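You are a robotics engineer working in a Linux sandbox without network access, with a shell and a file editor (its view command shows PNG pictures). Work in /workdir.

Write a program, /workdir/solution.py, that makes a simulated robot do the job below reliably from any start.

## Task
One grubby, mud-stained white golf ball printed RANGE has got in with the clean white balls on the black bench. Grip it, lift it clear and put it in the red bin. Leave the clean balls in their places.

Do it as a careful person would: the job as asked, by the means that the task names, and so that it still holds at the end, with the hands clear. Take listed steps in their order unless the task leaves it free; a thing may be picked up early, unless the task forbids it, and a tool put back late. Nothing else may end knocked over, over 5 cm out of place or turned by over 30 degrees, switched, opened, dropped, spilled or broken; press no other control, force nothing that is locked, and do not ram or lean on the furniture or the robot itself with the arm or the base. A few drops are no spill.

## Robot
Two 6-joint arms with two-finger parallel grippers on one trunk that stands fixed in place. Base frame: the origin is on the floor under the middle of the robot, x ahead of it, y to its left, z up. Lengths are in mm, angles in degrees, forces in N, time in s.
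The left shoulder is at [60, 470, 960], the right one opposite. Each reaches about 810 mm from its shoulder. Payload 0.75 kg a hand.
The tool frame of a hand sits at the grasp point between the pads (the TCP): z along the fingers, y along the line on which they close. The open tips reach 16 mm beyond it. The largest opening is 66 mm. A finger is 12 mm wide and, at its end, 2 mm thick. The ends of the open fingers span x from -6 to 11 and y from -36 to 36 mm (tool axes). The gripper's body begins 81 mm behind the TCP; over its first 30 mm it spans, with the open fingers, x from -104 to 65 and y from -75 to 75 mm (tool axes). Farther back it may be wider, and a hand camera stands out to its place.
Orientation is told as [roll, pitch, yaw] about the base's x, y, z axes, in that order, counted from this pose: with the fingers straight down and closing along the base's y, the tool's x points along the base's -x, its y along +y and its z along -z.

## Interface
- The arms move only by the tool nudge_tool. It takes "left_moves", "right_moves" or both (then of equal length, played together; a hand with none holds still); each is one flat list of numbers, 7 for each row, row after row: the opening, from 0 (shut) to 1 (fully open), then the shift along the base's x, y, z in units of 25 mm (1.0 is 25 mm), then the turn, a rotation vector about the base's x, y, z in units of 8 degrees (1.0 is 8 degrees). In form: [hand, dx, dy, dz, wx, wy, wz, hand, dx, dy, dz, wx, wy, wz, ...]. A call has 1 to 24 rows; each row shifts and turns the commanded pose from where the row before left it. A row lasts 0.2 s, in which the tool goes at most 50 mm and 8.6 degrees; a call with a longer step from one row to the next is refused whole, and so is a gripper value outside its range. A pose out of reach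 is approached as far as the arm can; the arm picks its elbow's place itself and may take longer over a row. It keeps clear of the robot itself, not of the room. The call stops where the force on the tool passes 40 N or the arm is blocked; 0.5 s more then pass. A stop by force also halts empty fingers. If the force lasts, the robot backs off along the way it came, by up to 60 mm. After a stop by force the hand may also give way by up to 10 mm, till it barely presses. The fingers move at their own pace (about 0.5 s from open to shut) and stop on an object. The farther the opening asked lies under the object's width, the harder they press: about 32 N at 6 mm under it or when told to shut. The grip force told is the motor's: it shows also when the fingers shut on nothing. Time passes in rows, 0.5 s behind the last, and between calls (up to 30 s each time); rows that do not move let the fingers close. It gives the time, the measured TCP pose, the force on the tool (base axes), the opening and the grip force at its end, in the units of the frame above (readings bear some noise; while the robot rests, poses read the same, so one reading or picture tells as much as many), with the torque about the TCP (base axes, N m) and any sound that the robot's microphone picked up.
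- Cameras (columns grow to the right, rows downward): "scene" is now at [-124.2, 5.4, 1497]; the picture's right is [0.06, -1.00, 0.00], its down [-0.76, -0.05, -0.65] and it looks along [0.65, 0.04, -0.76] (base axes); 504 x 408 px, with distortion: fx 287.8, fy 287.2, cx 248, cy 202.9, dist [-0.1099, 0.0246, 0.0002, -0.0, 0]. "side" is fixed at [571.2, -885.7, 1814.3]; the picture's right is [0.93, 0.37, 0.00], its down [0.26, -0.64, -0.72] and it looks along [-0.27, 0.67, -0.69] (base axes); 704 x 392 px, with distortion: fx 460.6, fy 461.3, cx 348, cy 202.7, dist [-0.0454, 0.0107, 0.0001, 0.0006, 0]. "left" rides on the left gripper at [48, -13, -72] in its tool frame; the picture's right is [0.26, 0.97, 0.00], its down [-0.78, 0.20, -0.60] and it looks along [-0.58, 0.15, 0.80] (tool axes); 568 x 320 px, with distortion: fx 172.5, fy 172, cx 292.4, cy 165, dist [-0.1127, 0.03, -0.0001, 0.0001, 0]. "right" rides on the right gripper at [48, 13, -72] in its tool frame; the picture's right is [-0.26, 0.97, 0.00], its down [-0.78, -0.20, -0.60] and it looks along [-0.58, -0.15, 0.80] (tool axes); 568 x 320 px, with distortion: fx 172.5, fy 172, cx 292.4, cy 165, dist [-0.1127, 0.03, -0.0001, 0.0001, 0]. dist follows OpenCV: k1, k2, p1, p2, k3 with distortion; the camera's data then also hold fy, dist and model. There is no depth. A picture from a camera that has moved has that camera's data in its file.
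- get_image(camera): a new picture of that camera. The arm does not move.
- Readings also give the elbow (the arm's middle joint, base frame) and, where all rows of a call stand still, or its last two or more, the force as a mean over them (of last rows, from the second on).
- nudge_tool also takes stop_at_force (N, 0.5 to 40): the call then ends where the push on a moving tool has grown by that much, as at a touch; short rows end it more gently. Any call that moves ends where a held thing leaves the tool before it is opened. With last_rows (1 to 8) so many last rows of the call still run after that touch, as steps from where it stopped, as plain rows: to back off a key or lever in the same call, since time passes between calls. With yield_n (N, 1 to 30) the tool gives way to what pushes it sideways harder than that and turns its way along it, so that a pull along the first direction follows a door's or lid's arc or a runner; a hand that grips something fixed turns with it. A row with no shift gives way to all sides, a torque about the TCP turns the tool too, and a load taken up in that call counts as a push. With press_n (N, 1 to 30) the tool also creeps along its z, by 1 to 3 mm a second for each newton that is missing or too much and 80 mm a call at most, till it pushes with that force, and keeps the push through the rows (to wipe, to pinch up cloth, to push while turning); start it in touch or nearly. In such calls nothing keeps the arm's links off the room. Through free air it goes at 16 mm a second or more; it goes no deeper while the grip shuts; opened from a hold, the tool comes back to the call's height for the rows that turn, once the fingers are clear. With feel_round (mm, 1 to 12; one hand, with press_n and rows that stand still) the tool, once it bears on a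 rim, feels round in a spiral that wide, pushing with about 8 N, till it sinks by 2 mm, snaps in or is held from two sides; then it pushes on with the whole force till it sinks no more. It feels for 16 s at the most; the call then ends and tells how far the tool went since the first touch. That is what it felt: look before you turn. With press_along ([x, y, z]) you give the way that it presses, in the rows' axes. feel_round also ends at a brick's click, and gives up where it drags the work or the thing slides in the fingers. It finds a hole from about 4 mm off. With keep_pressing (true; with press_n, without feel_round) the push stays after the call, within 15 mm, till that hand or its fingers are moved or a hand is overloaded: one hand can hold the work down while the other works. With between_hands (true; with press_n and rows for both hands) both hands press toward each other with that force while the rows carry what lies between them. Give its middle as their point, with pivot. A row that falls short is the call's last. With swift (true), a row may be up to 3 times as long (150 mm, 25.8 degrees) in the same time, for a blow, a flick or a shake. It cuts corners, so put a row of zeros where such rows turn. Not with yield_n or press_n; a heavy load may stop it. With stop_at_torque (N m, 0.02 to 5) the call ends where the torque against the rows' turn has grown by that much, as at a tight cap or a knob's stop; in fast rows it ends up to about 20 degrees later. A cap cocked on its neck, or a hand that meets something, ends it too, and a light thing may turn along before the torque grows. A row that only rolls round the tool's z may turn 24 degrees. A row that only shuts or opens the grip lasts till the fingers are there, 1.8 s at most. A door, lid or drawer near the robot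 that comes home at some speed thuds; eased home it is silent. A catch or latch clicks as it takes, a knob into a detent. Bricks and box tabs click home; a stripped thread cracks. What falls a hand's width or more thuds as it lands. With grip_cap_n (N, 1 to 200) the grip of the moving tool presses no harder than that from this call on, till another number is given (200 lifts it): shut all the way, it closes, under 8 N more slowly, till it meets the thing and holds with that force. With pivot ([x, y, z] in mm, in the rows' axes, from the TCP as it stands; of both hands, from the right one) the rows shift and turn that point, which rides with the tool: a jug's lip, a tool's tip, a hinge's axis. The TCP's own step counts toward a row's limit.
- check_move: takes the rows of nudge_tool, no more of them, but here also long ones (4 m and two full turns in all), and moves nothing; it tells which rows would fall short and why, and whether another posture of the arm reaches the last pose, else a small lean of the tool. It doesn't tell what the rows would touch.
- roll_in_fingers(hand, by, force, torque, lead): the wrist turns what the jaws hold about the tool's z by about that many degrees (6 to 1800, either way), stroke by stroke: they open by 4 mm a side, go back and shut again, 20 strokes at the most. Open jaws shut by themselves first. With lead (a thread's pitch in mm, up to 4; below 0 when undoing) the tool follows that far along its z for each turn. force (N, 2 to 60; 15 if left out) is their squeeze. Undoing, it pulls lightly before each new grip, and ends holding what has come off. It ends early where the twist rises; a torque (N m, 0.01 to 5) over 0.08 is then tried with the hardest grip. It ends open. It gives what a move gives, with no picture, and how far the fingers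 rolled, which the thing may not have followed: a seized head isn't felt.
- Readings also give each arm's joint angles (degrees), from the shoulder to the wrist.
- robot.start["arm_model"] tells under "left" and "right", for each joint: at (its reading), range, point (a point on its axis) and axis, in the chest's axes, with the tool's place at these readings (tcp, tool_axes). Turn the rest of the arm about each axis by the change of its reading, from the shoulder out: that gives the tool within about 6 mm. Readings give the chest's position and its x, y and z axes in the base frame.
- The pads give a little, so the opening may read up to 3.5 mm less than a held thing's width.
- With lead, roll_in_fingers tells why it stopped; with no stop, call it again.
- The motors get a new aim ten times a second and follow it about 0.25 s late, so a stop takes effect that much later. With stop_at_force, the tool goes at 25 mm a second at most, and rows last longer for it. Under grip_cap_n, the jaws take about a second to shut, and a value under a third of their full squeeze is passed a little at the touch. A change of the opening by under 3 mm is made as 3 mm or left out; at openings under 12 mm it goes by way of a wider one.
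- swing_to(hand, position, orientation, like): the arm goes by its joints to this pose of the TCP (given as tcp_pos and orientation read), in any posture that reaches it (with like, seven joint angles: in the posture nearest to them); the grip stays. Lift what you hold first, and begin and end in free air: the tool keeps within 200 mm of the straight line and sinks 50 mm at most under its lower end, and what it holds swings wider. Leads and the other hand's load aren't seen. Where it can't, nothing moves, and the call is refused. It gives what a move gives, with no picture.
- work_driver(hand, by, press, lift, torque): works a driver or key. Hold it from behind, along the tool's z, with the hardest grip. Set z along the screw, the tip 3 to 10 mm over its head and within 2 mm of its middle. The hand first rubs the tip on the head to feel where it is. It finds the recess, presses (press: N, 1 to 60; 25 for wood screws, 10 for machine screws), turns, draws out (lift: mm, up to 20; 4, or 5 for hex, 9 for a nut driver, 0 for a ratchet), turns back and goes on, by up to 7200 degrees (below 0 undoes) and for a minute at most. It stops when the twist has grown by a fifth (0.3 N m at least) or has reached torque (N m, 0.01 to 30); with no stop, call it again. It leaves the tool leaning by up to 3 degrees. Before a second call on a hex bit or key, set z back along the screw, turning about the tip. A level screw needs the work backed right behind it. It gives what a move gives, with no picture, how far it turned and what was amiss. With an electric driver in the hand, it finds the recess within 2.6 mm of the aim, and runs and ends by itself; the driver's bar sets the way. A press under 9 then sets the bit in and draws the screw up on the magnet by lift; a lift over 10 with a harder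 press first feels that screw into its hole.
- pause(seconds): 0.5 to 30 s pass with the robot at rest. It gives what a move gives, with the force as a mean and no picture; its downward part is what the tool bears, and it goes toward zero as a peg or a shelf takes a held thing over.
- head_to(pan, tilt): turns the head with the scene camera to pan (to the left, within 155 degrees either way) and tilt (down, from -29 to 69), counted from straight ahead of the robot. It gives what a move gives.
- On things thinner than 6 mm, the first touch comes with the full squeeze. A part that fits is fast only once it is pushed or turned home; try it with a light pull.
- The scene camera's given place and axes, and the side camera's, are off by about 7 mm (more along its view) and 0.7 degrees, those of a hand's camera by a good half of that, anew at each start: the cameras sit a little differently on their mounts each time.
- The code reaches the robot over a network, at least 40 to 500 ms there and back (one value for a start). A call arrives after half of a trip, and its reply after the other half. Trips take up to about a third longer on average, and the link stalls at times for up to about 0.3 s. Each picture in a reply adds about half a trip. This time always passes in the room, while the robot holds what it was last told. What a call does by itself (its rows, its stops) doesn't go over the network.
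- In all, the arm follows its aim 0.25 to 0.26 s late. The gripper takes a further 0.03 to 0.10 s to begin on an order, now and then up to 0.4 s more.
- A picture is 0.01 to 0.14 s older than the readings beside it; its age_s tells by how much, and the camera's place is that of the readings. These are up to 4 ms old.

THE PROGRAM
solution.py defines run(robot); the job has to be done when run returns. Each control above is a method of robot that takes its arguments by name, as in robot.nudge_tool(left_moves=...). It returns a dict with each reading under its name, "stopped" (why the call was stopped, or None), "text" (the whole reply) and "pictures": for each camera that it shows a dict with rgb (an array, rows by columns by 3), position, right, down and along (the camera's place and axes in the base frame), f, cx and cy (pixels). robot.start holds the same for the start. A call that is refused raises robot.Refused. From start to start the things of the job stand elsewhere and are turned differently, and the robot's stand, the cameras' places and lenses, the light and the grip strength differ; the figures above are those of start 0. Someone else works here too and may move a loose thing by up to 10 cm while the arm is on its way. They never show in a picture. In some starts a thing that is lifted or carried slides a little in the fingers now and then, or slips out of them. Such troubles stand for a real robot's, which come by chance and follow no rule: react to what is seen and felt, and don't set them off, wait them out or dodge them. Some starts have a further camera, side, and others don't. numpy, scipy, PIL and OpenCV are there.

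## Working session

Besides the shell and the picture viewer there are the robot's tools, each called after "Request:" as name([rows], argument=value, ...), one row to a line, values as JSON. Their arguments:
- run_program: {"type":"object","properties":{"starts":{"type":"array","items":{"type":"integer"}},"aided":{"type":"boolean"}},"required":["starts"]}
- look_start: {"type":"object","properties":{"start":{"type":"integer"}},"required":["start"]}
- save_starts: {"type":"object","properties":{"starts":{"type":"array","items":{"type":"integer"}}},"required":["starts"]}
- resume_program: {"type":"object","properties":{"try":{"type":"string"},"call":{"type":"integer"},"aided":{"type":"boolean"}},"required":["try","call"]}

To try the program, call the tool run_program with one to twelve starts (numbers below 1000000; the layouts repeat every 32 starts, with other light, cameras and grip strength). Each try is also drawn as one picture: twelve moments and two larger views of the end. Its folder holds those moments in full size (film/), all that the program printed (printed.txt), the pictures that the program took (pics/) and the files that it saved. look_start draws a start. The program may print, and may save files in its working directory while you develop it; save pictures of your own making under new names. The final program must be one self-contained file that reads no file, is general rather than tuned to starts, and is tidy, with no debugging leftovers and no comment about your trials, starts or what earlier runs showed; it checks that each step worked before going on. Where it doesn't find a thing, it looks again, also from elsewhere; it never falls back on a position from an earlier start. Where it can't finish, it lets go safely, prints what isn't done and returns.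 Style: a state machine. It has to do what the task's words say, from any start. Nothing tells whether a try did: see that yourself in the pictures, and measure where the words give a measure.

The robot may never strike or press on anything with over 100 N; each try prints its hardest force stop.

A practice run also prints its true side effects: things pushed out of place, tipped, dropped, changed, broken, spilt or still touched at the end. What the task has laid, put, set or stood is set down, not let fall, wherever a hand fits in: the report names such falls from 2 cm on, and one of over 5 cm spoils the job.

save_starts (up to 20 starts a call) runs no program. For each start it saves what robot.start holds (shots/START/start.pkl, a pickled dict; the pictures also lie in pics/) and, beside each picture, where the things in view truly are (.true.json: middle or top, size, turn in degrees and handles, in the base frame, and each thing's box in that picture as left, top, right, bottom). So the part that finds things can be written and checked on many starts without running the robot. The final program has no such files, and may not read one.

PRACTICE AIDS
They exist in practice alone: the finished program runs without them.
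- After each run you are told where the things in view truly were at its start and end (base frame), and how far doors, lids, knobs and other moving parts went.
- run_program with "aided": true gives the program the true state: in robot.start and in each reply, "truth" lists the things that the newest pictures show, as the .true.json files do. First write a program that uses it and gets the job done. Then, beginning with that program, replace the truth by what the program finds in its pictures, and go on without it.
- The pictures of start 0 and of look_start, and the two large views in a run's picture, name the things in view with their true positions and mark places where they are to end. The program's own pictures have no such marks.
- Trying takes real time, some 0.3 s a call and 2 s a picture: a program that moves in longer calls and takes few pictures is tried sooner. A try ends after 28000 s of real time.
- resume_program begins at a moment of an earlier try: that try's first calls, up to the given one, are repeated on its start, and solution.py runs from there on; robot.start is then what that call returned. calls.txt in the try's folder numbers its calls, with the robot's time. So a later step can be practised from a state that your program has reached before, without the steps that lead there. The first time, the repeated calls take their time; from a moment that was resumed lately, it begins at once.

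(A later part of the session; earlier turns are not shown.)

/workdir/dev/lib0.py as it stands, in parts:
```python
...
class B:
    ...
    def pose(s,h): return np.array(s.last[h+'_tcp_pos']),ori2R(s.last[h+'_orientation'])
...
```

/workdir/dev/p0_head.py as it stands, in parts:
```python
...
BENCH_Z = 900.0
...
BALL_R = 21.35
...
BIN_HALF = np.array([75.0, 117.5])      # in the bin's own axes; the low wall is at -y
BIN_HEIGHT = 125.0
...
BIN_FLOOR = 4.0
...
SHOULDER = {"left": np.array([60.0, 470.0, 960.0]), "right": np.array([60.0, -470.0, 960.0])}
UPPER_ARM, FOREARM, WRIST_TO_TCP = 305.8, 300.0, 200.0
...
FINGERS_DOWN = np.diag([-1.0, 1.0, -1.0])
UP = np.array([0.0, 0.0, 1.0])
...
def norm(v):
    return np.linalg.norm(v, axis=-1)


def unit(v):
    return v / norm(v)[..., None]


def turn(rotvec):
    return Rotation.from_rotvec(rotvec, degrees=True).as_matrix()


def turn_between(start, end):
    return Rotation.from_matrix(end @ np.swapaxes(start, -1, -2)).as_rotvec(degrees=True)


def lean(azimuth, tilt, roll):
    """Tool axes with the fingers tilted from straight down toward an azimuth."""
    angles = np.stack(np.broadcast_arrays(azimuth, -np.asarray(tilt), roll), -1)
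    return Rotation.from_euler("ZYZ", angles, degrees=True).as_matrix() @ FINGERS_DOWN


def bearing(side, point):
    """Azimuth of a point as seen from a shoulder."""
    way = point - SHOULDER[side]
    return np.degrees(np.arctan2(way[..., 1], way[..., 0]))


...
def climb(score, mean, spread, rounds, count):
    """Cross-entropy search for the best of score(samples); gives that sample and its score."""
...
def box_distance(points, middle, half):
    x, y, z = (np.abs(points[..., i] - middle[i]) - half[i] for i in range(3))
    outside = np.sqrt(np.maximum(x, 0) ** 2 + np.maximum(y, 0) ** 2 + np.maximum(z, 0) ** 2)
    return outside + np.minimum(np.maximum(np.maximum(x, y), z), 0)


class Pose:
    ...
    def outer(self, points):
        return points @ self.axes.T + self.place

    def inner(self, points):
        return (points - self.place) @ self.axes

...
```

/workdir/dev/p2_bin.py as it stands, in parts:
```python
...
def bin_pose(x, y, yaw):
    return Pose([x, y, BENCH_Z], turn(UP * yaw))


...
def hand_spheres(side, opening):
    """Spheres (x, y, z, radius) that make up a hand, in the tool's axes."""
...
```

View /workdir/start0/pics/000_scene.png

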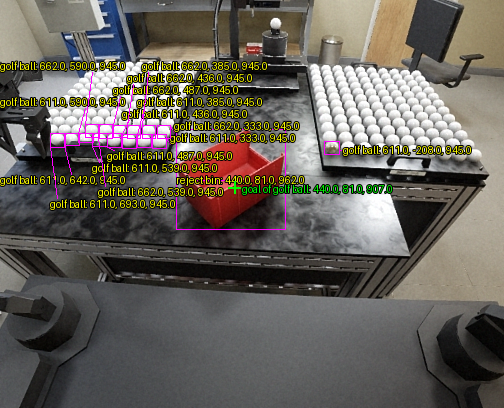

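View /workdir/start0/pics/000_side.png

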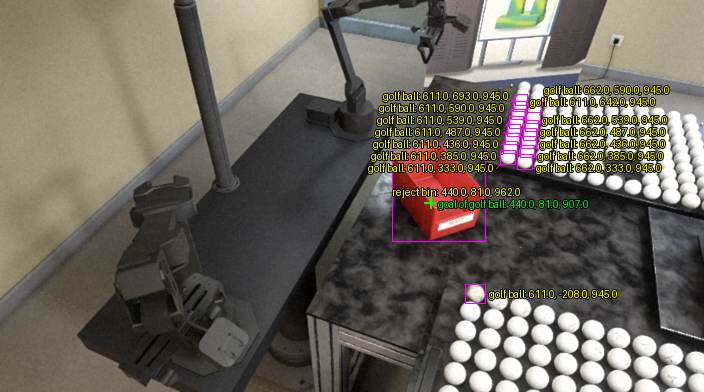

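```bash
cd /workdir && cat dev/viz.py dev/t_tray.py dev/t_bin.py dev/t_ball.py; python3 - <<'E'
import json
for i in range(20):
    t=json.load(open(f'shots/{i}/pics/000_scene.true.json'))['things']
    print(i,[(x['name'][:12],x['centre'],x.get('yaw')) for x in t])
print(json.load(open(f'shots/0/pics/000_scene.true.json')))
E
ls runs/005_start12 runs/005_start12/pics; cat runs/005_start12/out.txt
```

```text
import numpy as np, cv2, pickle, sys
sys.path.insert(0,'/workdir/dev')
from lib0 import *
from PIL import Image
def proj(p,X):
    X=np.atleast_2d(X)-p['position']
    x,y,z=X@p['right'],X@p['down'],X@p['along']
    x=x/z;y=y/z;k1,k2,p1,p2,k3=p['dist'];r=x*x+y*y;s=1+k1*r+k2*r*r
    return np.stack([p['f']*(x*s+2*p1*x*y+p2*(r+2*x*x))+p['cx'],p['fy']*(y*s+p1*(r+2*y*y)+2*p2*x*y)+p['cy']],1)
def up(im,k,g=1): 
    im=(255*(im/255.)**g).astype(np.uint8)
    return cv2.resize(im,None,fx=k,fy=k,interpolation=cv2.INTER_CUBIC)
def dots(im,uv,k,c=(0,255,0),r=2):
    for u in np.atleast_2d(uv):
        if np.all(np.abs(u)<1e4): cv2.circle(im,tuple(int(round(x)) for x in (u+.5)*k-.5),r,c,-1)
def grid(ims,n):
    h=max(i.shape[0] for i in ims);w=max(i.shape[1] for i in ims)
    M=np.zeros((h*((len(ims)+n-1)//n),w*n,3),np.uint8)
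    for j,i in enumerate(ims): M[j//n*h:j//n*h+i.shape[0],j%n*w:j%n*w+i.shape[1]]=i
    return M
def sv(im,f='/tmp/v.png'): Image.fromarray(im).save(f)
import sys,json,time; sys.path.insert(0,'/workdir/dev')
from viz import *
exec(''.join(open('dev/'+f).read() for f in('p0_head.py','p1_see.py','p2_bin.py')))
np.set_printoptions(suppress=True,precision=1,linewidth=170,legacy='1.25')
for s in (1,5,13):
  L=pickle.load(open(f'runs/005_start{s}/log.pkl','rb'));ball=np.array(L[0][1]['truth'][0]['centre'])
  for tag,r in L:
    if 'right_tcp_pos' in r: last=r
    if tag=='ap150:right':
        h='right';v=View(r['pictures'][h]);T=Pose(last[h+'_tcp_pos'],ori2R(last[h+'_orientation']))
        m,met=calibrate_mount(v,T.inverse()@v.pose,last[h+'_width']);v.pose=T@m
        print(s)
        for x in find_spheres(v,ball,130,35): print('  ',x.place-ball,round(x.support,2),round(x.light))
import sys,json,time; sys.path.insert(0,'/workdir/dev')
from viz import *
exec(''.join(open('dev/'+f).read() for f in('p0_head.py','p1_see.py','p2_bin.py')))
np.set_printoptions(suppress=True,precision=1,linewidth=170,legacy='1.25')
ims=[];D=[]
for s in (1,3,4,5,6,8,10,13,15,16,18):
  L=pickle.load(open(f'runs/005_start{s}/log.pkl','rb'));ball=np.array(L[0][1]['truth'][0]['centre']);bt=L[0][1]['truth'][1];B=bin_pose(*bt['centre'][:2],bt['yaw'])
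  for tag,r in L:
    if 'right_tcp_pos' in r: last=r
    if tag=='s0:scene':
        v=View(r['pictures']['scene']);t0=time.time();b=find_bin(v,np.zeros(v.rgb.shape[:2],np.uint8))
        print(s,'scene',b.place-B.place,turn_between(B.axes,b.axes)[2].round(1),find_bin.dbg,round(time.time()-t0,1))
    if ':' in tag and tag[:3] in('ap1','ap9','bin'):
        h=tag.split(':')[1]
        v=View(r['pictures'][h]);T=Pose(last[h+'_tcp_pos'],ori2R(last[h+'_orientation']))
        m,met=calibrate_mount(v,T.inverse()@v.pose,last[h+'_width']);v.pose=T@m;t1=time.time()
        if tag[0]=='a':
            g,c=fit_tray(v,find_spheres(v,ball,130,35));yaw=np.round(turn_between(np.eye(3),g.axes)[2]/90)*90;w=turn_between(g.axes,turn(UP*yaw))
            P=g.outer(c*TRAY_PITCH);P=P[norm(P-ball).argmin()]
            print('  tray ',T.place+turn(w)@(P-T.place)-ball,w,w@T.axes,len(c))
        else:
            hid=hidden_by_fingers(v,T,last[h+'_width'],np.array([2,0,6.]));o=refine_bin(v,hid,b,T.place)
            print('  ',h,*((o[0].place-B.place,o[1],o[1]@T.axes) if o else ()),refine_bin.dbg,round(met,2),round(time.time()-t1,1))
            if o:
                v.pose=T.moved(0,o[1])@m; q=bin_outline(v,hid,red_region(v)[1],o[0],3)
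                im=up((r['pictures'][h]['rgb']+hid[...,None]*np.array([0,0,50])).clip(0,255),1.4,.8);dots(im,v.project(o[0].outer(q[0])),1.4,r=1)
                if s==18: ims.append(im)
                D.append((dict(r['pictures'][h],position=v.pose.place,right=v.pose.axes[:,0],down=v.pose.axes[:,1],along=v.pose.axes[:,2]),hid,o[0].place,o[0].axes))
sv(grid(ims,2));pickle.dump(D,open('/tmp/bins.pkl','wb'))
import sys,json,time; sys.path.insert(0,'/workdir/dev')
from viz import *
exec(open('dev/p0_head.py').read()+open('dev/p1_see.py').read())
np.set_printoptions(suppress=True,precision=1,linewidth=170)
for cam in('scene','side'):
  for i in range(20):
    s=pickle.load(open(f'shots/{i}/start.pkl','rb'));t=json.load(open(f'shots/{i}/pics/000_scene.true.json'))['things'][0]['centre']
    c=stain_candidates(View(s['pictures'][cam]));print(cam,i,[((p-t)[:2].round().tolist(),round(float(k),2)) for p,k in c[:3]])
ims=[]
for s in (1,3,4,5,6,8,10,12,13,15,16,18):
  L=pickle.load(open(f'runs/005_start{s}/log.pkl','rb'));ball=np.array(L[0][1]['truth'][0]['centre'])
  for tag,r in L:
    if 'right_tcp_pos' in r: last=r
    if tag.startswith('ap') and ':' in tag:
        v=View(r['pictures']['right']);T=Pose(last['right_tcp_pos'],ori2R(last['right_orientation']));t0=time.time()
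        m,met=calibrate_mount(v,T.inverse()@v.pose,last['right_width']);v.pose=T@m;t1=time.time()
        S=find_spheres(v,ball,130,35);S.sort(key=lambda s:-s.mud)
        print(s,tag,m.place,round(met,2),len(S),S[0].place-ball,round(S[0].support,2),[round(float(x.mud),2) for x in S[:2]],round(t1-t0,1),round(time.time()-t1,1))
        im=up(r['pictures']['right']['rgb'],2,.7)
        for x in S: dots(im,ball_outline(v,x.place,30),2,r=1)
        if s in(1,5,12,18): ims.append(im[:400,200:720])
sv(grid(ims,3))
0 [('golf ball', [611.0, -208.0, 945.0], 92.0), ('reject bin', [440.0, 81.0, 962.0], 44.0), ('golf ball', [611.0, 487.0, 945.0], -124.0), ('golf ball', [611.0, 436.0, 945.0], 41.0), ('golf ball', [611.0, 539.0, 945.0], 48.0), ('golf ball', [611.0, 385.0, 945.0], -161.0), ('golf ball', [611.0, 590.0, 945.0], 90.0), ('golf ball', [611.0, 333.0, 945.0], -79.0), ('golf ball', [611.0, 642.0, 945.0], -77.0), ('golf ball', [662.0, 487.0, 945.0], 46.0), ('golf ball', [662.0, 436.0, 945.0], 142.0), ('golf ball', [662.0, 539.0, 945.0], -170.0), ('golf ball', [662.0, 385.0, 945.0], 140.0), ('golf ball', [611.0, 693.0, 945.0], -55.0), ('golf ball', [662.0, 590.0, 945.0], -139.0), ('golf ball', [662.0, 333.0, 945.0], -163.0)]
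1 [('golf ball', [661.0, -208.0, 945.0], 92.0), ('reject bin', [572.0, 80.0, 962.0], -87.0), ('golf ball', [661.0, 487.0, 945.0], -124.0), ('golf ball', [661.0, 436.0, 945.0], 41.0), ('golf ball', [661.0, 539.0, 945.0], 48.0), ('golf ball', [661.0, 385.0, 945.0], -161.0), ('golf ball', [661.0, 590.0, 945.0], 90.0), ('golf ball', [661.0, 333.0, 945.0], -79.0)]
2 [('golf ball', [611.0, -158.0, 945.0], 92.0), ('reject bin', [341.0, 33.0, 962.0], -4.0), ('golf ball', [611.0, -466.0, 945.0], 119.0), ('golf ball', [611.0, 486.0, 945.0], 41.0), ('golf ball', [611.0, 435.0, 945.0], -161.0), ('golf ball', [611.0, -517.0, 945.0], -130.0), ('golf ball', [611.0, -415.0, 945.0], 5.0), ('golf ball', [611.0, 537.0, 945.0], -124.0), ('golf ball', [611.0, 383.0, 945.0], -79.0), ('golf ball', [611.0, -569.0, 945.0], 88.0), ('golf ball', [611.0, -363.0, 945.0], -52.0), ('golf ball', [611.0, 589.0, 945.0], 48.0), ('golf ball', [611.0, -620.0, 945.0], 103.0), ('golf ball', [611.0, -312.0, 945.0], 159.0), ('golf ball', [611.0, 640.0, 945.0], 90.0), ('golf ball', [662.0, -466.0, 945.0], 27.0)]
3 [('golf ball', [661.0, -158.0, 945.0], 92.0), ('reject bin', [497.0, 79.0, 962.0], 44.0), ('golf ball', [661.0, -466.0, 945.0], 119.0), ('golf ball', [661.0, 486.0, 945.0], 41.0), ('golf ball', [661.0, 435.0, 945.0], -161.0), ('golf ball', [661.0, -517.0, 945.0], -130.0), ('golf ball', [661.0, -415.0, 945.0], 5.0), ('golf ball', [661.0, 537.0, 945.0], -124.0), ('golf ball', [661.0, 383.0, 945.0], -79.0), ('golf ball', [661.0, -569.0, 945.0], 88.0), ('golf ball', [661.0, -363.0, 945.0], -52.0), ('golf ball', [661.0, 589.0, 945.0], 48.0), ('golf ball', [661.0, -620.0, 945.0], 103.0), ('golf ball', [661.0, -312.0, 945.0], 159.0)]
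4 [('golf ball', [611.0, -158.0, 945.0], 92.0), ('reject bin', [362.0, 192.0, 962.0], 159.0), ('golf ball', [611.0, 486.0, 945.0], 41.0), ('golf ball', [611.0, -466.0, 945.0], 119.0), ('golf ball', [611.0, 435.0, 945.0], -161.0), ('golf ball', [611.0, -517.0, 945.0], -130.0), ('golf ball', [611.0, -415.0, 945.0], 5.0), ('golf ball', [611.0, 537.0, 945.0], -124.0), ('golf ball', [611.0, 383.0, 945.0], -79.0), ('golf ball', [611.0, -569.0, 945.0], 88.0), ('golf ball', [611.0, -363.0, 945.0], -52.0), ('golf ball', [611.0, 589.0, 945.0], 48.0), ('golf ball', [611.0, -620.0, 945.0], 103.0), ('golf ball', [611.0, -312.0, 945.0], 159.0), ('golf ball', [611.0, 640.0, 945.0], 90.0), ('golf ball', [662.0, 486.0, 945.0], 142.0)]
5 [('golf ball', [611.0, -158.0, 945.0], 92.0), ('reject bin', [494.0, 22.0, 962.0], -53.0), ('golf ball', [611.0, -466.0, 945.0], 119.0), ('golf ball', [611.0, 486.0, 945.0], 41.0), ('golf ball', [611.0, 435.0, 945.0], -161.0), ('golf ball', [611.0, -517.0, 945.0], -130.0), ('golf ball', [611.0, -415.0, 945.0], 5.0), ('golf ball', [611.0, 537.0, 945.0], -124.0), ('golf ball', [611.0, 383.0, 945.0], -79.0), ('golf ball', [611.0, -569.0, 945.0], 88.0), ('golf ball', [611.0, -363.0, 945.0], -52.0), ('golf ball', [611.0, 589.0, 945.0], 48.0), ('golf ball', [611.0, -620.0, 945.0], 103.0), ('golf ball', [611.0, -312.0, 945.0], 159.0), ('golf ball', [611.0, 640.0, 945.0], 90.0), ('golf ball', [662.0, -466.0, 945.0], 27.0)]
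6 [('golf ball', [611.0, -158.0, 945.0], 92.0), ('reject bin', [530.0, 86.0, 962.0], 29.0), ('golf ball', [611.0, -466.0, 945.0], 119.0), ('golf ball', [611.0, 486.0, 945.0], 41.0), ('golf ball', [611.0, 435.0, 945.0], -161.0), ('golf ball', [611.0, -517.0, 945.0], -130.0), ('golf ball', [611.0, -415.0, 945.0], 5.0), ('golf ball', [611.0, 537.0, 945.0], -124.0), ('golf ball', [611.0, 383.0, 945.0], -79.0), ('golf ball', [611.0, -569.0, 945.0], 88.0), ('golf ball', [611.0, -363.0, 945.0], -52.0), ('golf ball', [611.0, 589.0, 945.0], 48.0), ('golf ball', [611.0, -620.0, 945.0], 103.0), ('golf ball', [611.0, -312.0, 945.0], 159.0), ('golf ball', [611.0, 640.0, 945.0], 90.0), ('golf ball', [662.0, -466.0, 945.0], 27.0)]
7 [('golf ball', [611.0, -158.0, 945.0], 92.0), ('reject bin', [533.0, 107.0, 962.0], 33.0), ('golf ball', [611.0, 486.0, 945.0], 41.0), ('golf ball', [611.0, -466.0, 945.0], 119.0), ('golf ball', [611.0, 435.0, 945.0], -161.0), ('golf ball', [611.0, -517.0, 945.0], -130.0), ('golf ball', [611.0, -415.0, 945.0], 5.0), ('golf ball', [611.0, 537.0, 945.0], -124.0), ('golf ball', [611.0, 383.0, 945.0], -79.0), ('golf ball', [611.0, -569.0, 945.0], 88.0), ('golf ball', [611.0, -363.0, 945.0], -52.0), ('golf ball', [611.0, 589.0, 945.0], 48.0), ('golf ball', [611.0, -620.0, 945.0], 103.0), ('golf ball', [611.0, -312.0, 945.0], 159.0), ('golf ball', [611.0, 640.0, 945.0], 90.0), ('golf ball', [662.0, 486.0, 945.0], 142.0)]
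8 [('golf ball', [611.0, -258.0, 945.0], 92.0), ('reject bin', [511.0, 28.0, 962.0], 4.0), ('golf ball', [611.0, -463.0, 945.0], -52.0), ('golf ball', [611.0, 489.0, 945.0], 48.0), ('golf ball', [611.0, 437.0, 945.0], -124.0), ('golf ball', [611.0, -515.0, 945.0], 5.0), ('golf ball', [611.0, -412.0, 945.0], 159.0), ('golf ball', [611.0, 540.0, 945.0], 90.0), ('golf ball', [611.0, 386.0, 945.0], 41.0), ('golf ball', [611.0, -566.0, 945.0], 119.0), ('golf ball', [611.0, -361.0, 945.0], 146.0), ('golf ball', [611.0, 592.0, 945.0], -77.0), ('golf ball', [611.0, 335.0, 945.0], -161.0), ('golf ball', [611.0, -617.0, 945.0], -130.0), ('golf ball', [611.0, -309.0, 945.0], -128.0), ('golf ball', [611.0, 643.0, 945.0], -55.0)]
9 [('golf ball', [611.0, -208.0, 945.0], 92.0), ('reject bin', [410.0, 68.0, 962.0], -124.0), ('golf ball', [611.0, 487.0, 945.0], -124.0), ('golf ball', [611.0, -465.0, 945.0], 5.0), ('golf ball', [611.0, 436.0, 945.0], 41.0), ('golf ball', [611.0, -516.0, 945.0], 119.0), ('golf ball', [611.0, -413.0, 945.0], -52.0), ('golf ball', [611.0, 539.0, 945.0], 48.0), ('golf ball', [611.0, 385.0, 945.0], -161.0), ('golf ball', [611.0, -567.0, 945.0], -130.0), ('golf ball', [611.0, -362.0, 945.0], 159.0), ('golf ball', [611.0, 590.0, 945.0], 90.0), ('golf ball', [611.0, 333.0, 945.0], -79.0), ('golf ball', [611.0, -619.0, 945.0], 88.0), ('golf ball', [611.0, -311.0, 945.0], 146.0), ('golf ball', [611.0, 642.0, 945.0], -77.0)]
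10 [('golf ball', [611.0, -158.0, 945.0], 92.0), ('reject bin', [482.0, 109.0, 962.0], -109.0), ('golf ball', [611.0, -466.0, 945.0], 119.0), ('golf ball', [611.0, 486.0, 945.0], 41.0), ('golf ball', [611.0, 435.0, 945.0], -161.0), ('golf ball', [611.0, -517.0, 945.0], -130.0), ('golf ball', [611.0, -415.0, 945.0], 5.0), ('golf ball', [611.0, 537.0, 945.0], -124.0), ('golf ball', [611.0, 383.0, 945.0], -79.0), ('golf ball', [611.0, -569.0, 945.0], 88.0), ('golf ball', [611.0, -363.0, 945.0], -52.0), ('golf ball', [611.0, 589.0, 945.0], 48.0), ('golf ball', [611.0, -620.0, 945.0], 103.0), ('golf ball', [611.0, -312.0, 945.0], 159.0), ('golf ball', [611.0, 640.0, 945.0], 90.0), ('golf ball', [662.0, -466.0, 945.0], 27.0)]
11 [('golf ball', [611.0, -208.0, 945.0], 92.0), ('reject bin', [523.0, 144.0, 962.0], -122.0), ('golf ball', [611.0, -465.0, 945.0], 5.0), ('golf ball', [611.0, 487.0, 945.0], -124.0), ('golf ball', [611.0, 436.0, 945.0], 41.0), ('golf ball', [611.0, -516.0, 945.0], 119.0), ('golf ball', [611.0, -413.0, 945.0], -52.0), ('golf ball', [611.0, 539.0, 945.0], 48.0), ('golf ball', [611.0, 385.0, 945.0], -161.0), ('golf ball', [611.0, -567.0, 945.0], -130.0), ('golf ball', [611.0, -362.0, 945.0], 159.0), ('golf ball', [611.0, 590.0, 945.0], 90.0), ('golf ball', [611.0, 333.0, 945.0], -79.0), ('golf ball', [611.0, -619.0, 945.0], 88.0), ('golf ball', [611.0, -311.0, 945.0], 146.0), ('golf ball', [611.0, 642.0, 945.0], -77.0)]
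12 [('golf ball', [661.0, -308.0, 945.0], 92.0), ('reject bin', [472.0, 61.0, 962.0], -59.0), ('golf ball', [661.0, 490.0, 945.0], 90.0), ('golf ball', [661.0, 439.0, 945.0], 48.0), ('golf ball', [661.0, 542.0, 945.0], -77.0), ('golf ball', [661.0, 387.0, 945.0], -124.0), ('golf ball', [661.0, 593.0, 945.0], -55.0), ('golf ball', [661.0, 336.0, 945.0], 41.0)]
13 [('golf ball', [611.0, -158.0, 945.0], 92.0), ('reject bin', [647.0, 70.0, 962.0], 90.0), ('golf ball', [611.0, 486.0, 945.0], 41.0), ('golf ball', [611.0, -466.0, 945.0], 119.0), ('golf ball', [611.0, 435.0, 945.0], -161.0), ('golf ball', [611.0, -517.0, 945.0], -130.0), ('golf ball', [611.0, -415.0, 945.0], 5.0), ('golf ball', [611.0, 537.0, 945.0], -124.0), ('golf ball', [611.0, 383.0, 945.0], -79.0), ('golf ball', [611.0, -569.0, 945.0], 88.0), ('golf ball', [611.0, -363.0, 945.0], -52.0), ('golf ball', [611.0, 589.0, 945.0], 48.0), ('golf ball', [611.0, -620.0, 945.0], 103.0), ('golf ball', [611.0, -312.0, 945.0], 159.0), ('golf ball', [611.0, 640.0, 945.0], 90.0), ('golf ball', [662.0, 486.0, 945.0], 142.0)]
14 [('golf ball', [611.0, -158.0, 945.0], 92.0), ('reject bin', [509.0, 135.0, 962.0], 8.0), ('golf ball', [611.0, -466.0, 945.0], 119.0), ('golf ball', [611.0, 486.0, 945.0], 41.0), ('golf ball', [611.0, 435.0, 945.0], -161.0), ('golf ball', [611.0, -517.0, 945.0], -130.0), ('golf ball', [611.0, -415.0, 945.0], 5.0), ('golf ball', [611.0, 537.0, 945.0], -124.0), ('golf ball', [611.0, 383.0, 945.0], -79.0), ('golf ball', [611.0, -569.0, 945.0], 88.0), ('golf ball', [611.0, -363.0, 945.0], -52.0), ('golf ball', [611.0, 589.0, 945.0], 48.0), ('golf ball', [611.0, -620.0, 945.0], 103.0), ('golf ball', [611.0, -312.0, 945.0], 159.0), ('golf ball', [611.0, 640.0, 945.0], 90.0), ('golf ball', [662.0, -466.0,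 945.0], 27.0)]
15 [('golf ball', [611.0, -108.0, 945.0], 92.0), ('reject bin', [453.0, 94.0, 962.0], 129.0), ('golf ball', [611.0, -467.0, 945.0], -130.0), ('golf ball', [611.0, 485.0, 945.0], -161.0), ('golf ball', [611.0, 433.0, 945.0], -79.0), ('golf ball', [611.0, -519.0, 945.0], 88.0), ('golf ball', [611.0, -416.0, 945.0], 119.0), ('golf ball', [611.0, 536.0, 945.0], 41.0), ('golf ball', [611.0, -570.0, 945.0], 103.0), ('golf ball', [611.0, -365.0, 945.0], 5.0), ('golf ball', [611.0, 587.0, 945.0], -124.0), ('golf ball', [611.0, -313.0, 945.0], -52.0), ('golf ball', [611.0, 639.0, 945.0], 48.0), ('golf ball', [662.0, 485.0, 945.0], 140.0), ('golf ball', [662.0, -467.0, 945.0], -95.0), ('golf ball', [662.0, 433.0, 945.0], -163.0)]
16 [('golf ball', [611.0, -158.0, 945.0], 92.0), ('reject bin', [374.0, -27.0, 962.0], -117.0), ('golf ball', [610.0, 486.0, 945.0], 41.0), ('golf ball', [610.0, 435.0, 945.0], -161.0), ('golf ball', [610.0, 538.0, 945.0], -124.0), ('golf ball', [610.0, 384.0, 945.0], -79.0), ('golf ball', [610.0, 589.0, 945.0], 48.0), ('golf ball', [610.0, 640.0, 945.0], 90.0), ('golf ball', [611.0, -209.0, 945.0], -128.0), ('golf ball', [662.0, 486.0, 945.0], 142.0), ('golf ball', [662.0, 435.0, 945.0], 140.0), ('golf ball', [611.0, -260.0, 945.0], 146.0), ('golf ball', [662.0, 538.0, 945.0], 46.0), ('golf ball', [662.0, 384.0, 945.0], -163.0), ('golf ball', [611.0, -312.0, 945.0], 159.0), ('golf ball', [662.0, 589.0, 945.0], -170.0)]
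17 [('golf ball', [611.0, -158.0, 945.0], 92.0), ('reject bin', [368.0, 191.0, 962.0], 110.0), ('golf ball', [611.0, -466.0, 945.0], 119.0), ('golf ball', [611.0, 486.0, 945.0], 41.0), ('golf ball', [611.0, 435.0, 945.0], -161.0), ('golf ball', [611.0, -517.0, 945.0], -130.0), ('golf ball', [611.0, -415.0, 945.0], 5.0), ('golf ball', [611.0, 537.0, 945.0], -124.0), ('golf ball', [611.0, 383.0, 945.0], -79.0), ('golf ball', [611.0, -569.0, 945.0], 88.0), ('golf ball', [611.0, -363.0, 945.0], -52.0), ('golf ball', [611.0, 589.0, 945.0], 48.0), ('golf ball', [611.0, -620.0, 945.0], 103.0), ('golf ball', [611.0, -312.0, 945.0], 159.0), ('golf ball', [611.0, 640.0, 945.0], 90.0), ('golf ball', [662.0, -466.0, 945.0], 27.0)]
18 [('golf ball', [661.0, -158.0, 945.0], 92.0), ('reject bin', [465.0, 25.0, 962.0], 30.0), ('golf ball', [661.0, -466.0, 945.0], 119.0), ('golf ball', [661.0, 486.0, 945.0], 41.0), ('golf ball', [661.0, 435.0, 945.0], -161.0), ('golf ball', [661.0, -517.0, 945.0], -130.0), ('golf ball', [661.0, -415.0, 945.0], 5.0), ('golf ball', [661.0, 537.0, 945.0], -124.0), ('golf ball', [661.0, 383.0, 945.0], -79.0), ('golf ball', [661.0, -569.0, 945.0], 88.0), ('golf ball', [661.0, -363.0, 945.0], -52.0), ('golf ball', [661.0, 589.0, 945.0], 48.0), ('golf ball', [661.0, -620.0, 945.0], 103.0), ('golf ball', [661.0, -312.0, 945.0], 159.0)]
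19 [('golf ball', [611.0, -208.0, 945.0], 92.0), ('reject bin', [405.0, 19.0, 962.0], 67.0), ('golf ball', [611.0, 487.0, 945.0], -124.0), ('golf ball', [611.0, 436.0, 945.0], 41.0), ('golf ball', [611.0, 539.0, 945.0], 48.0), ('golf ball', [611.0, 385.0, 945.0], -161.0), ('golf ball', [611.0, 590.0, 945.0], 90.0), ('golf ball', [611.0, 333.0, 945.0], -79.0), ('golf ball', [611.0, 642.0, 945.0], -77.0), ('golf ball', [611.0, -259.0, 945.0], -128.0), ('golf ball', [662.0, 487.0, 945.0], 46.0), ('golf ball', [662.0, 436.0, 945.0], 142.0), ('golf ball', [611.0, -311.0, 945.0], 146.0), ('golf ball', [662.0, 539.0, 945.0], -170.0), ('golf ball', [662.0, 385.0, 945.0], 140.0), ('golf ball', [662.0, 590.0, 945.0], -139.0)]
{'time_s': 0.0, 'things': [{'name': 'golf ball', 'centre': [611.0, -208.0, 945.0], 'size': [43.0, 43.0, 43.0], 'yaw': 92.0, 'tilt': 6, 'foot_top_z': [921.0, 969.0], 'box': [324, 141, 339, 154]}, {'name': 'reject bin', 'centre': [440.0, 81.0, 962.0], 'size': [150.0, 235.0, 125.0], 'yaw': 44.0, 'tilt': 0, 'foot_top_z': [900.0, 1025.0], 'handles': [[520.0, -1.0, 965.0]], 'box': [176, 129, 285, 229]}, {'name': 'golf ball', 'centre': [611.0, 487.0, 945.0], 'size': [43.0, 43.0, 43.0], 'yaw': -124.0, 'tilt': 126, 'foot_top_z': [908.0, 982.0], 'box': [107, 133, 121, 147]}, {'name': 'golf ball', 'centre': [611.0, 436.0, 945.0], 'size': [43.0, 43.0, 43.0], 'yaw': 41.0, 'tilt': 70, 'foot_top_z': [918.0, 973.0], 'box': [122, 134, 136, 148]}, {'name': 'golf ball', 'centre': [611.0, 539.0, 945.0], 'size': [43.0, 43.0, 43.0], 'yaw': 48.0, 'tilt': 62, 'foot_top_z': [913.0, 977.0], 'box': [92, 133, 107, 146]}, {'name': 'golf ball', 'centre': [611.0, 385.0, 945.0], 'size': [43.0, 43.0, 43.0], 'yaw': -161.0, 'tilt': 138, 'foot_top_z': [912.0, 978.0], 'box': [137, 134, 151, 147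]}, {'name': 'golf ball', 'centre': [611.0, 590.0, 945.0], 'size': [43.0, 43.0, 43.0], 'yaw': 90.0, 'tilt': 54, 'foot_top_z': [913.0, 977.0], 'box': [78, 133, 93, 142]}, {'name': 'golf ball', 'centre': [611.0, 333.0, 945.0], 'size': [43.0, 43.0, 43.0], 'yaw': -79.0, 'tilt': 102, 'foot_top_z': [912.0, 978.0], 'box': [152, 134, 166, 148]}, {'name': 'golf ball', 'centre': [611.0, 642.0, 945.0], 'size': [43.0, 43.0, 43.0], 'yaw': -77.0, 'tilt': 129, 'foot_top_z': [913.0, 977.0], 'box': [64, 133, 79, 145]}, {'name': 'golf ball', 'centre': [662.0, 487.0, 945.0], 'size': [43.0, 43.0, 43.0], 'yaw': 46.0, 'tilt': 51, 'foot_top_z': [909.0, 981.0], 'box': [113, 125, 127, 137]}, {'name': 'golf ball', 'centre': [662.0, 436.0, 945.0], 'size': [43.0, 43.0, 43.0], 'yaw': 142.0, 'tilt': 122, 'foot_top_z': [910.0, 980.0], 'box': [127, 125, 140, 138]}, {'name': 'golf ball', 'centre': [662.0, 539.0, 945.0], 'size': [43.0, 43.0, 43.0], 'yaw': -170.0, 'tilt': 20, 'foot_top_z': [915.0, 975.0], 'box': [98, 124, 112, 138]}, {'name': 'golf ball', 'centre': [662.0, 385.0, 945.0], 'size': [43.0, 43.0, 43.0], 'yaw': 140.0, 'tilt': 133, 'foot_top_z': [913.0, 978.0], 'box': [142, 125, 155, 138]}, {'name': 'golf ball', 'centre': [611.0, 693.0, 945.0], 'size': [43.0, 43.0, 43.0], 'yaw': -55.0, 'tilt': 122, 'foot_top_z': [909.0, 981.0], 'box': [50, 133, 65, 147]}, {'name': 'golf ball', 'centre': [662.0, 590.0, 945.0], 'size': [43.0, 43.0, 43.0], 'yaw': -139.0, 'tilt': 21, 'foot_top_z': [916.0, 974.0], 'box': [85, 124, 99, 137]}, {'name': 'golf ball', 'centre': [662.0, 333.0, 945.0], 'size': [43.0, 43.0, 43.0], 'yaw': -163.0, 'tilt': 105, 'foot_top_z': [914.0, 976.0], 'box': [157, 125, 170, 138]}]}
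runs/005_start12:
calls.txt
film
film.png
log.pkl
out.txt
pics
printed.txt
solution.py

runs/005_start12/pics:
000_left.json
000_left.png
000_right.json
000_right.png
000_scene.json
000_scene.png
000_side.json
000_side.png
002_scene.json
002_scene.png
007_right.json
007_right.png
010_right.json
010_right.png
014_right.json
014_right.png
019_right.json
019_right.png
022_right.json
022_right.png
026_right.json
026_right.png
031_left.json
031_left.png
035_left.json
035_left.png
039_left.json
039_left.png
041_scene.json
041_scene.png
 right t 5.4 cmd [ 380 -330 1200] err [-3.3 -0.4 -1.7] [-0.4  0.5 -0.5] F [-10.5, -4.2, -12.1] w 66.1 q [19.8, -19.4, 0.0, 89.4, 7.0, 77.4, -34.2] None []
ap150 right t 8.0 cmd [ 590.7 -353.7 1069.4] err [-5.9  3.2 -5.7] [-0.3  0.8 -0.1] F [-19.8, -3.1, -7.8] w 53.9 q [7.8, 15.4, 0.0, 75.0, 15.7, 59.9, -51.4] None []
ap150 right t 8.9 cmd [ 590.7 -353.7 1069.4] err [-4.3  3.4 -5.1] [-0.2  0.6 -0. ] F [-19.2, -2.5, -7.2] w 53.9 q [7.8, 15.7, 0.0, 74.6, 15.7, 59.9, -51.4] None []
ap95 right t 10.6 cmd [ 616.4 -336.9 1023.8] err [-5.2 -0.8 -5.6] [-0.3  0.8 -0.4] F [-20.3, -3.9, -5.2] w 53.9 q [9.0, 21.8, 0.0, 74.1, 15.8, 54.3, -51.5] None []
ap95 right t 11.5 cmd [ 616.4 -336.9 1023.8] err [-4.6 -0.2 -6. ] [-0.3  0.8 -0.3] F [-18.2, -3.5, -3.1] w 53.9 q [9.1, 21.9, 0.0, 74.0, 15.8, 54.2, -51.5] None []
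ap55 right t 13.2 cmd [ 635.2 -324.8  990.6] err [-5.  -0.4 -6. ] [-0.4  0.7 -0.1] F [-21.5, -5.0, -3.4] w 53.9 q [10.1, 27.2, 0.0, 72.0, 15.9, 50.8, -51.5] None []
ap55 right t 14.3 cmd [ 635.2 -324.8  990.6] err [-4.  -0.2 -6.2] [-0.4  0.6 -0.2] F [-17.9, -3.6, -1.4] w 53.9 q [10.1, 27.3, 0.0, 71.9, 15.9, 50.7, -51.5] None []
 right t 16.6 cmd [ 553.1 -378.  1135.7] err [  4.    4.2 -21.7] [-0.3  2.2 -0.1] F [-1.7, 1.0, -8.7] w 53.9 q [5.1, 10.6, 0.0, 71.8, 15.9, 69.8, -51.4] None []
 right t 19.8 cmd [ 354.2  -90.8 1130. ] err [-0.2  0.5 -2.8] [-0.5 -0.3 -0.3] F [-13.4, -17.8, -15.8] w 53.9 q [52.6, 16.7, 0.0, 55.9, -0.7, 92.7, 0.5] None []
bin right t 20.8 cmd [ 354.2  -90.8 1130. ] err [-0.6  1.8 -2.5] [-0.5 -0.3 -0.3] F [-11.9, -18.0, -14.3] w 53.9 q [52.7, 16.8, 0.0, 55.6, -0.8, 92.8, 0.6] None []
 right t 23.2 cmd [ 403.3  -27.6 1080. ] err [-3.6  0.2 -5.3] [-0.6  0.2 -0.4] F [-16.1, -20.1, -10.6] w 53.9 q [52.6, 29.8, 0.0, 46.3, -0.5, 84.6, -44.3] None []
bin right t 24.2 cmd [ 403.3  -27.6 1080. ] err [-3.2  0.6 -5.1] [-0.5  0.1 -0.3] F [-15.2, -18.2, -10.1] w 53.9 q [52.6, 29.8, 0.0, 46.2, -0.5, 84.5, -44.4] None []
 right t 27.9 cmd [ 403.3  -27.6 1080. ] err [-0.7  1.1 -4.1] [-1.5  0.1  0. ] F [-6.3, -7.2, -2.8] w 53.9 q [52.6, 31.5, 0.0, 43.0, -0.8, 86.8, 45.1] None []
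bin right t 28.9 cmd [ 403.3  -27.6 1080. ] err [-0.6  1.2 -4.2] [-1.4  0.2 -0.3] F [-2.4, -3.2, 0.2] w 53.9 q [52.6, 31.5, 0.0, 43.0, -0.8, 86.7, 45.4] None []
 right t 33.3 cmd [ 300 -470 1180] err [ 3.   3.1 -5.8] [-0.6  1.3  0.3] F [3.0, 1.2, -6.4] w 53.9 q [1.4, -23.5, 0.0, 91.5, -0.8, 103.4, 0.7] None []
 left t 36.6 cmd [ 400.6  131.8 1130. ] err [-0.5  1.6 -2.7] [0.1 0.3 0.5] F [-14.9, 15.6, -14.6] w 66.1 q [44.7, 16.3, 0.0, 56.3, 0.0, 92.7, 0.4] None []
bin left t 37.6 cmd [ 400.6  131.8 1130. ] err [-1.3  0.7 -2.6] [0.3 0.1 0.3] F [-4.5, 4.6, -2.2] w 66.1 q [44.9, 16.3, 0.0, 56.3, -0.2, 92.7, 0.4] None []
 left t 40.0 cmd [ 457.4   75.5 1080. ] err [-1.9  2.4 -4.7] [ 1.1  0.2 -0.3] F [-17.4, 19.4, -11.2] w 66.1 q [44.9, 29.9, 0.0, 45.9, -0.5, 85.2, 44.6] None []
bin left t 41.0 cmd [ 457.4   75.5 1080. ] err [-0.9  1.  -3.9] [0.9 0.  0.1] F [-18.5, 19.6, -13.2] w 66.1 q [45.0, 30.1, 0.0, 45.4, -0.7, 85.2, 45.2] None []
 left t 44.7 cmd [ 457.4   75.5 1080. ] err [-2.  -0.7 -5.2] [0.2 0.7 0.2] F [-16.2, 14.3, -10.6] w 66.1 q [44.9, 30.2, 0.0, 45.6, 0.3, 84.9, -44.7] None []
bin left t 45.7 cmd [ 457.4   75.5 1080. ] err [-1.8 -0.6 -5.1] [0.1 0.7 0.1] F [-14.0, 12.1, -8.1] w 66.1 q [44.8, 30.2, 0.0, 45.6, 0.3, 84.9, -44.9] None []
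 left t 49.9 cmd [ 300  470 1180] err [ 3.5 -1.6 -4.8] [ 0.1  0.9 -0.1] F [2.2, -1.1, -7.8] w 66.1 q [0.5, -23.7, 0.0, 91.4, -0.2, 103.2, 0.3] None []
```

```bash
cd /workdir && python3 - <<'E'
import pickle,re
s=pickle.load(open('shots/0/start.pkl','rb'))
print(s['arm_model']['right'])
print([k for k in s])
t=open('dev/p0_head.py').read()
a=t.index('def lean(');b=t.index('def bearing')
t=t[:a]+'''def lean(stance):
    """Tool axes for (tilt of the fingers toward x, toward y, heading of the hand)."""
    x, y, heading = np.moveaxis(np.asarray(stance, float), -1, 0)
    return turn(np.stack([y, -x, 0 * x], -1)) @ turn(heading[..., None] * UP) @ FINGERS_DOWN


def stance_of(axes, near_heading):
    """The inverse of lean, with the heading taken within half a turn of the one given."""
    x, y, z = axes[:, 2]
    tilt = np.degrees(np.arctan2(np.hypot(x, y), -z)) * np.array([x, y]) / (np.hypot(x, y) + 1e-12)
    heading = turn_between(FINGERS_DOWN, turn([-tilt[1], tilt[0], 0]) @ axes)[2]
    return np.r_[tilt, near_heading + (heading - near_heading + 180) % 360 - 180]


'''+t[b:]
open('dev/p0_head.py','w').write(t)
E
cat > dev/p3_plan.py <<'E'
# --------------------------------------------------------------------------- planning
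# A waypoint is six numbers: the place of the ball's seat between the fingers, and a stance.

SEAT = np.array([2.3, 0.0, 7.0])        # where a ball is held, in the tool's axes
GRASP_OPENING = 54.0
RELEASE_OPENING = 52.0
WRIST_REACH = 593.0
CARRY_Z = BENCH_Z + BIN_HEIGHT + BALL_R + 35


def bin_distance(points, pose):
    """Distance to the walls of the bin."""
    local = pose.inner(points)
    local[..., 0] = np.abs(local[..., 0])
    return np.minimum.reduce([box_distance(local, [70.5, 0, 62.5], [4, 117, 62.5]),
                              box_distance(local, [0, 111.5, 62.5], [74, 5.5, 62.5]),
                              box_distance(local, [0, -112, 34], [74, 4, 34])])


def hand_at(arm, waypoints, seat, opening):
    """The hand's spheres (centres, radii) at waypoints, and how far each overtaxes the arm."""
    axes = lean(waypoints[:, 3:])
    spheres = hand_spheres(arm.side, opening)
    centres = (spheres[:, :3] - seat) @ np.swapaxes(axes, 1, 2) + waypoints[:, None, :3]
    wrist = waypoints[:, :3] - axes @ seat - WRIST_TO_TCP * axes[..., 2] @ turn(arm.twist)
    span = norm(wrist - SHOULDER[arm.side])
    excess = [span - WRIST_REACH, 330 - span, norm(waypoints[:, 3:5]) - 68,
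              np.abs(waypoints[:, 5] - bearing(arm.side, wrist)) - 125]
    return centres, spheres[:, 3], np.maximum(excess, 0).sum(0)


def outward(arm, place, tilt, roll=0.0):
    """The stance that leans away from the shoulder."""
    return np.r_[tilt * unit((place - SHOULDER[arm.side])[:2]), bearing(arm.side, place) + roll]


def plan_grasp(arm, ball, distance):
    """The stance that keeps the hand farthest from all else on its way in, and its merit."""
    backs = np.array([0.0, 12.0, 30.0, 70.0])

    def merit(stances):
        places = ball - lean(stances)[:, None, :, 2] * backs[:, None]
        path = np.concatenate([places, stances[:, None] + 0 * places], -1).reshape(-1, 6)
        centres, radii, excess = hand_at(arm, path, SEAT, GRASP_OPENING)
        gap = (distance(centres) - radii).reshape(len(stances), -1).min(1)
        ease = norm(stances[:, :2]) + 0.3 * np.abs(stances[:, 2] - bearing(arm.side, ball))
        return np.minimum(gap, 12) - excess.reshape(len(stances), -1).max(1) - 0.02 * ease

    return max((climb(merit, outward(arm, ball, 25, roll), [18, 18, 25], 7, 90)
                for roll in (-80, -25, 25, 80)), key=lambda plan: plan[1])


def plan_release(arm, seat, bin_):
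    """The way into the bin: a waypoint over it, one at its floor or nearest to it, their merit."""
    share = np.linspace(0, 1, 7)[:, None]
    floor = BIN_FLOOR + BALL_R

    def ends(samples):
        x, y, lift = samples[:, :3].T
        low = np.c_[bin_.outer(np.c_[x, y, floor + np.maximum(lift, 0)]), samples[:, 3:6]]
        high = low + np.c_[samples[:, 6:8], CARRY_Z - low[:, 2], samples[:, 8:], 0 * x]
        return high, low

    def merit(samples):
        high, low = ends(samples)
        path = (low[:, None] + (high - low)[:, None] * share).reshape(-1, 6)
        centres, radii, excess = hand_at(arm, path, seat, RELEASE_OPENING)
        gap = np.minimum((bin_distance(centres, bin_) - radii).min(1),
                         bin_distance(path[:, :3], bin_) - BALL_R).reshape(len(samples), -1).min(1)
        gap = np.minimum(gap, (BIN_HALF - BALL_R - np.abs(samples[:, :2])).min(1))
        ease = norm(samples[:, 3:5]) + norm(samples[:, 8:]) + 0.3 * norm(samples[:, 6:8])
        return (np.interp(gap, [-100, 4, 9, 18], [-600, 0, 10, 15]) - 0.02 * ease
                - 3 * excess.reshape(len(samples), -1).max(1)
                - np.interp(samples[:, 2], [-100, 0, 10, 110], [1, 0, 4, 84]))

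    corner = np.clip(bin_.inner(SHOULDER[arm.side])[:2] / 20, -15, 15)
    spread = np.array([18, 35, 15, 12, 12, 20, 20, 20, 8, 8])
    starts = [np.r_[corner, 5, outward(arm, bin_.place, 18, roll), 0, 0, outward(arm, bin_.place, 8)[:2]]
              for roll in (-100, -60, -20, 20, 60, 100)]
    rough = sorted((climb(merit, start, spread, 8, 100) for start in starts), key=lambda p: -p[1])
    best, score = max((climb(merit, start, spread / 3, 16, 120) for start, _ in rough[:2]),
                      key=lambda plan: plan[1])
    high, low = ends(best[None])
    return high[0], low[0], score


E
cat > dev/t_plan.py <<'E'
import sys,json,time; sys.path.insert(0,'/workdir/dev')
from viz import *
exec(''.join(open('dev/'+f).read() for f in('p0_head.py','p1_see.py','p2_bin.py','p3_plan.py')))
np.set_printoptions(suppress=True,precision=0,linewidth=170,legacy='1.25')
class A:
    def __init__(s,side): s.side=side;s.twist=np.zeros(3)
def one(i):
    T=json.load(open(f'shots/{i}/pics/000_scene.true.json'))['things'];t=T[1];B=bin_pose(*t['centre'][:2],t['yaw']);out=[]
    for h in('right','left'):
        t0=time.process_time();hi,lo,m=plan_release(A(h),SEAT,B)
        path=lo+(hi-lo)*np.linspace(0,1,40)[:,None];c,r,e=hand_at(A(h),path,SEAT,52)
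        out+=[h,round(m,1),'lift',round(lo[2]-925.35),'gap',round((bin_distance(c,B)-r).min(),1),'tilt',round(norm(lo[3:5])),'roll',round(lo[5]-bearing(h,lo[:3])),round(time.process_time()-t0,1),'|']
    return (i,*out)
from multiprocessing import Pool
for o in Pool(4).map(one,range(20)): print(*o)
E
nproc; OMP_NUM_THREADS=1 python3 dev/t_plan.py
```

```text
{'at': [-49.65, -9.35, 0.0, 71.64, -0.04, 119.26, -49.61], 'range': [[-175.0, 175.0], [-104.0, 70.0], [0.0, 0.0], [2.0, 178.0], [-175.0, 175.0], [-105.0, 126.0], [-175.0, 175.0]], 'point': [[60.0, -470.0, -48.1], [60.0, -470.0, 0.0], [60.0, -470.0, 0.0], [66.5, -477.6, 305.7], [181.1, -612.5, 398.7], [238.4, -680.0, 445.2], [236.5, -677.9, 340.5]], 'axis': [[0.0, 0.0, 1.0], [0.7621, 0.6475, 0.0], [0.0, 0.0, 0.0], [0.7621, 0.6475, 0.0], [0.5731, -0.6746, 0.4651], [0.7623, 0.6472, -0.0006], [-0.0178, 0.0201, -0.9996]], 'slides': [False, False, False, False, False, False, False], 'tcp': [234.9, -676.0, 245.6], 'tool_axes': [[-0.9999, 0.0016, 0.0171], [0.0019, 0.9998, 0.0201], [-0.017, 0.0201, -0.9997]]}
['stopped', 'text', 't', 'left_tcp_pos', 'left_orientation', 'left_contact_force', 'left_ft_torque', 'left_width', 'left_grasp_force', 'left_joint angles', 'left_elbow', 'right_tcp_pos', 'right_orientation', 'right_contact_force', 'right_ft_torque', 'right_width', 'right_grasp_force', 'right_joint angles', 'right_elbow', 'chest position', 'chest axes', 'head pan, tilt', 'pictures', 'arm_model']
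2
0 right -14.8 lift 0 gap 1.7 tilt 59 roll -2 1.6 | left 14.1 lift 0 gap 16.4 tilt 8 roll 88 1.6 |
1 right -21.7 lift 0 gap 0.2 tilt 50 roll 37 1.6 | left 11.6 lift 0 gap 13.7 tilt 24 roll -19 1.6 |
2 right 14.1 lift 0 gap 16.2 tilt 8 roll -63 1.5 | left 14.3 lift 0 gap 16.6 tilt 8 roll 52 1.6 |
3 right -15.8 lift 0 gap 1.1 tilt 55 roll -8 1.5 | left 13.9 lift 0 gap 17.1 tilt 10 roll -91 1.5 |
4 right -37.2 lift 0 gap -2.3 tilt 58 roll -91 1.6 | left 14.2 lift 0 gap 16.3 tilt 8 roll 22 1.5 |
5 right 12.3 lift 0 gap 14.4 tilt 21 roll -97 1.5 | left -9.5 lift 17 gap 4.7 tilt 9 roll -2 1.6 |
6 right -34.4 lift 0 gap -2.3 tilt 41 roll -21 1.6 | left 12.9 lift 0 gap 15.0 tilt 19 roll 67 1.5 |
7 right -28.8 lift 0 gap -1.3 tilt 46 roll -10 1.6 | left 13.7 lift 0 gap 16.3 tilt 13 roll 71 1.6 |
8 right -9.1 lift 27 gap 9.0 tilt 34 roll 51 1.6 | left 10.7 lift 0 gap 12.6 tilt 38 roll -100 1.6 |
9 right -15.6 lift 0 gap 1.4 tilt 59 roll 4 1.6 | left 14.1 lift 0 gap 16.5 tilt 8 roll 104 1.6 |
10 right -15.0 lift 0 gap 1.6 tilt 58 roll 15 1.6 | left 14.0 lift 0 gap 17.2 tilt 8 roll 111 1.5 |
11 right -16.3 lift 0 gap 1.1 tilt 55 roll 3 1.4 | left 14.2 lift 0 gap 16.4 tilt 8 roll 91 1.3 |
12 right 10.9 lift 0 gap 12.0 tilt 26 roll 39 1.6 | left 11.8 lift 0 gap 13.1 tilt 6 roll 8 1.6 |
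13 right -42.2 lift 0 gap -4.0 tilt 62 roll -63 1.6 | left -37.6 lift 0 gap -2.3 tilt 49 roll 73 1.6 |
14 right -28.8 lift 0 gap -1.6 tilt 48 roll -33 1.6 | left 13.9 lift 0 gap 16.1 tilt 8 roll 44 1.6 |
15 right 8.9 lift 0 gap 9.6 tilt 43 roll 45 1.4 | left 13.7 lift 0 gap 15.2 tilt 5 roll 0 1.2 |
16 right 13.7 lift 0 gap 15.3 tilt 5 roll 1 1.4 | left 14.0 lift 0 gap 16.7 tilt 8 roll -54 1.5 |
17 right -35.8 lift 0 gap -2.0 tilt 56 roll 20 1.5 | left 14.4 lift 0 gap 17.2 tilt 8 roll -25 1.5 |
18 right -14.9 lift 0 gap 1.7 tilt 58 roll -25 1.1 | left 13.3 lift 0 gap 16.4 tilt 15 roll 78 1.5 |
19 right 9.8 lift 0 gap 8.7 tilt 16 roll -18 1.4 | left 14.0 lift 0 gap 16.7 tilt 8 roll -57 1.3 |
```

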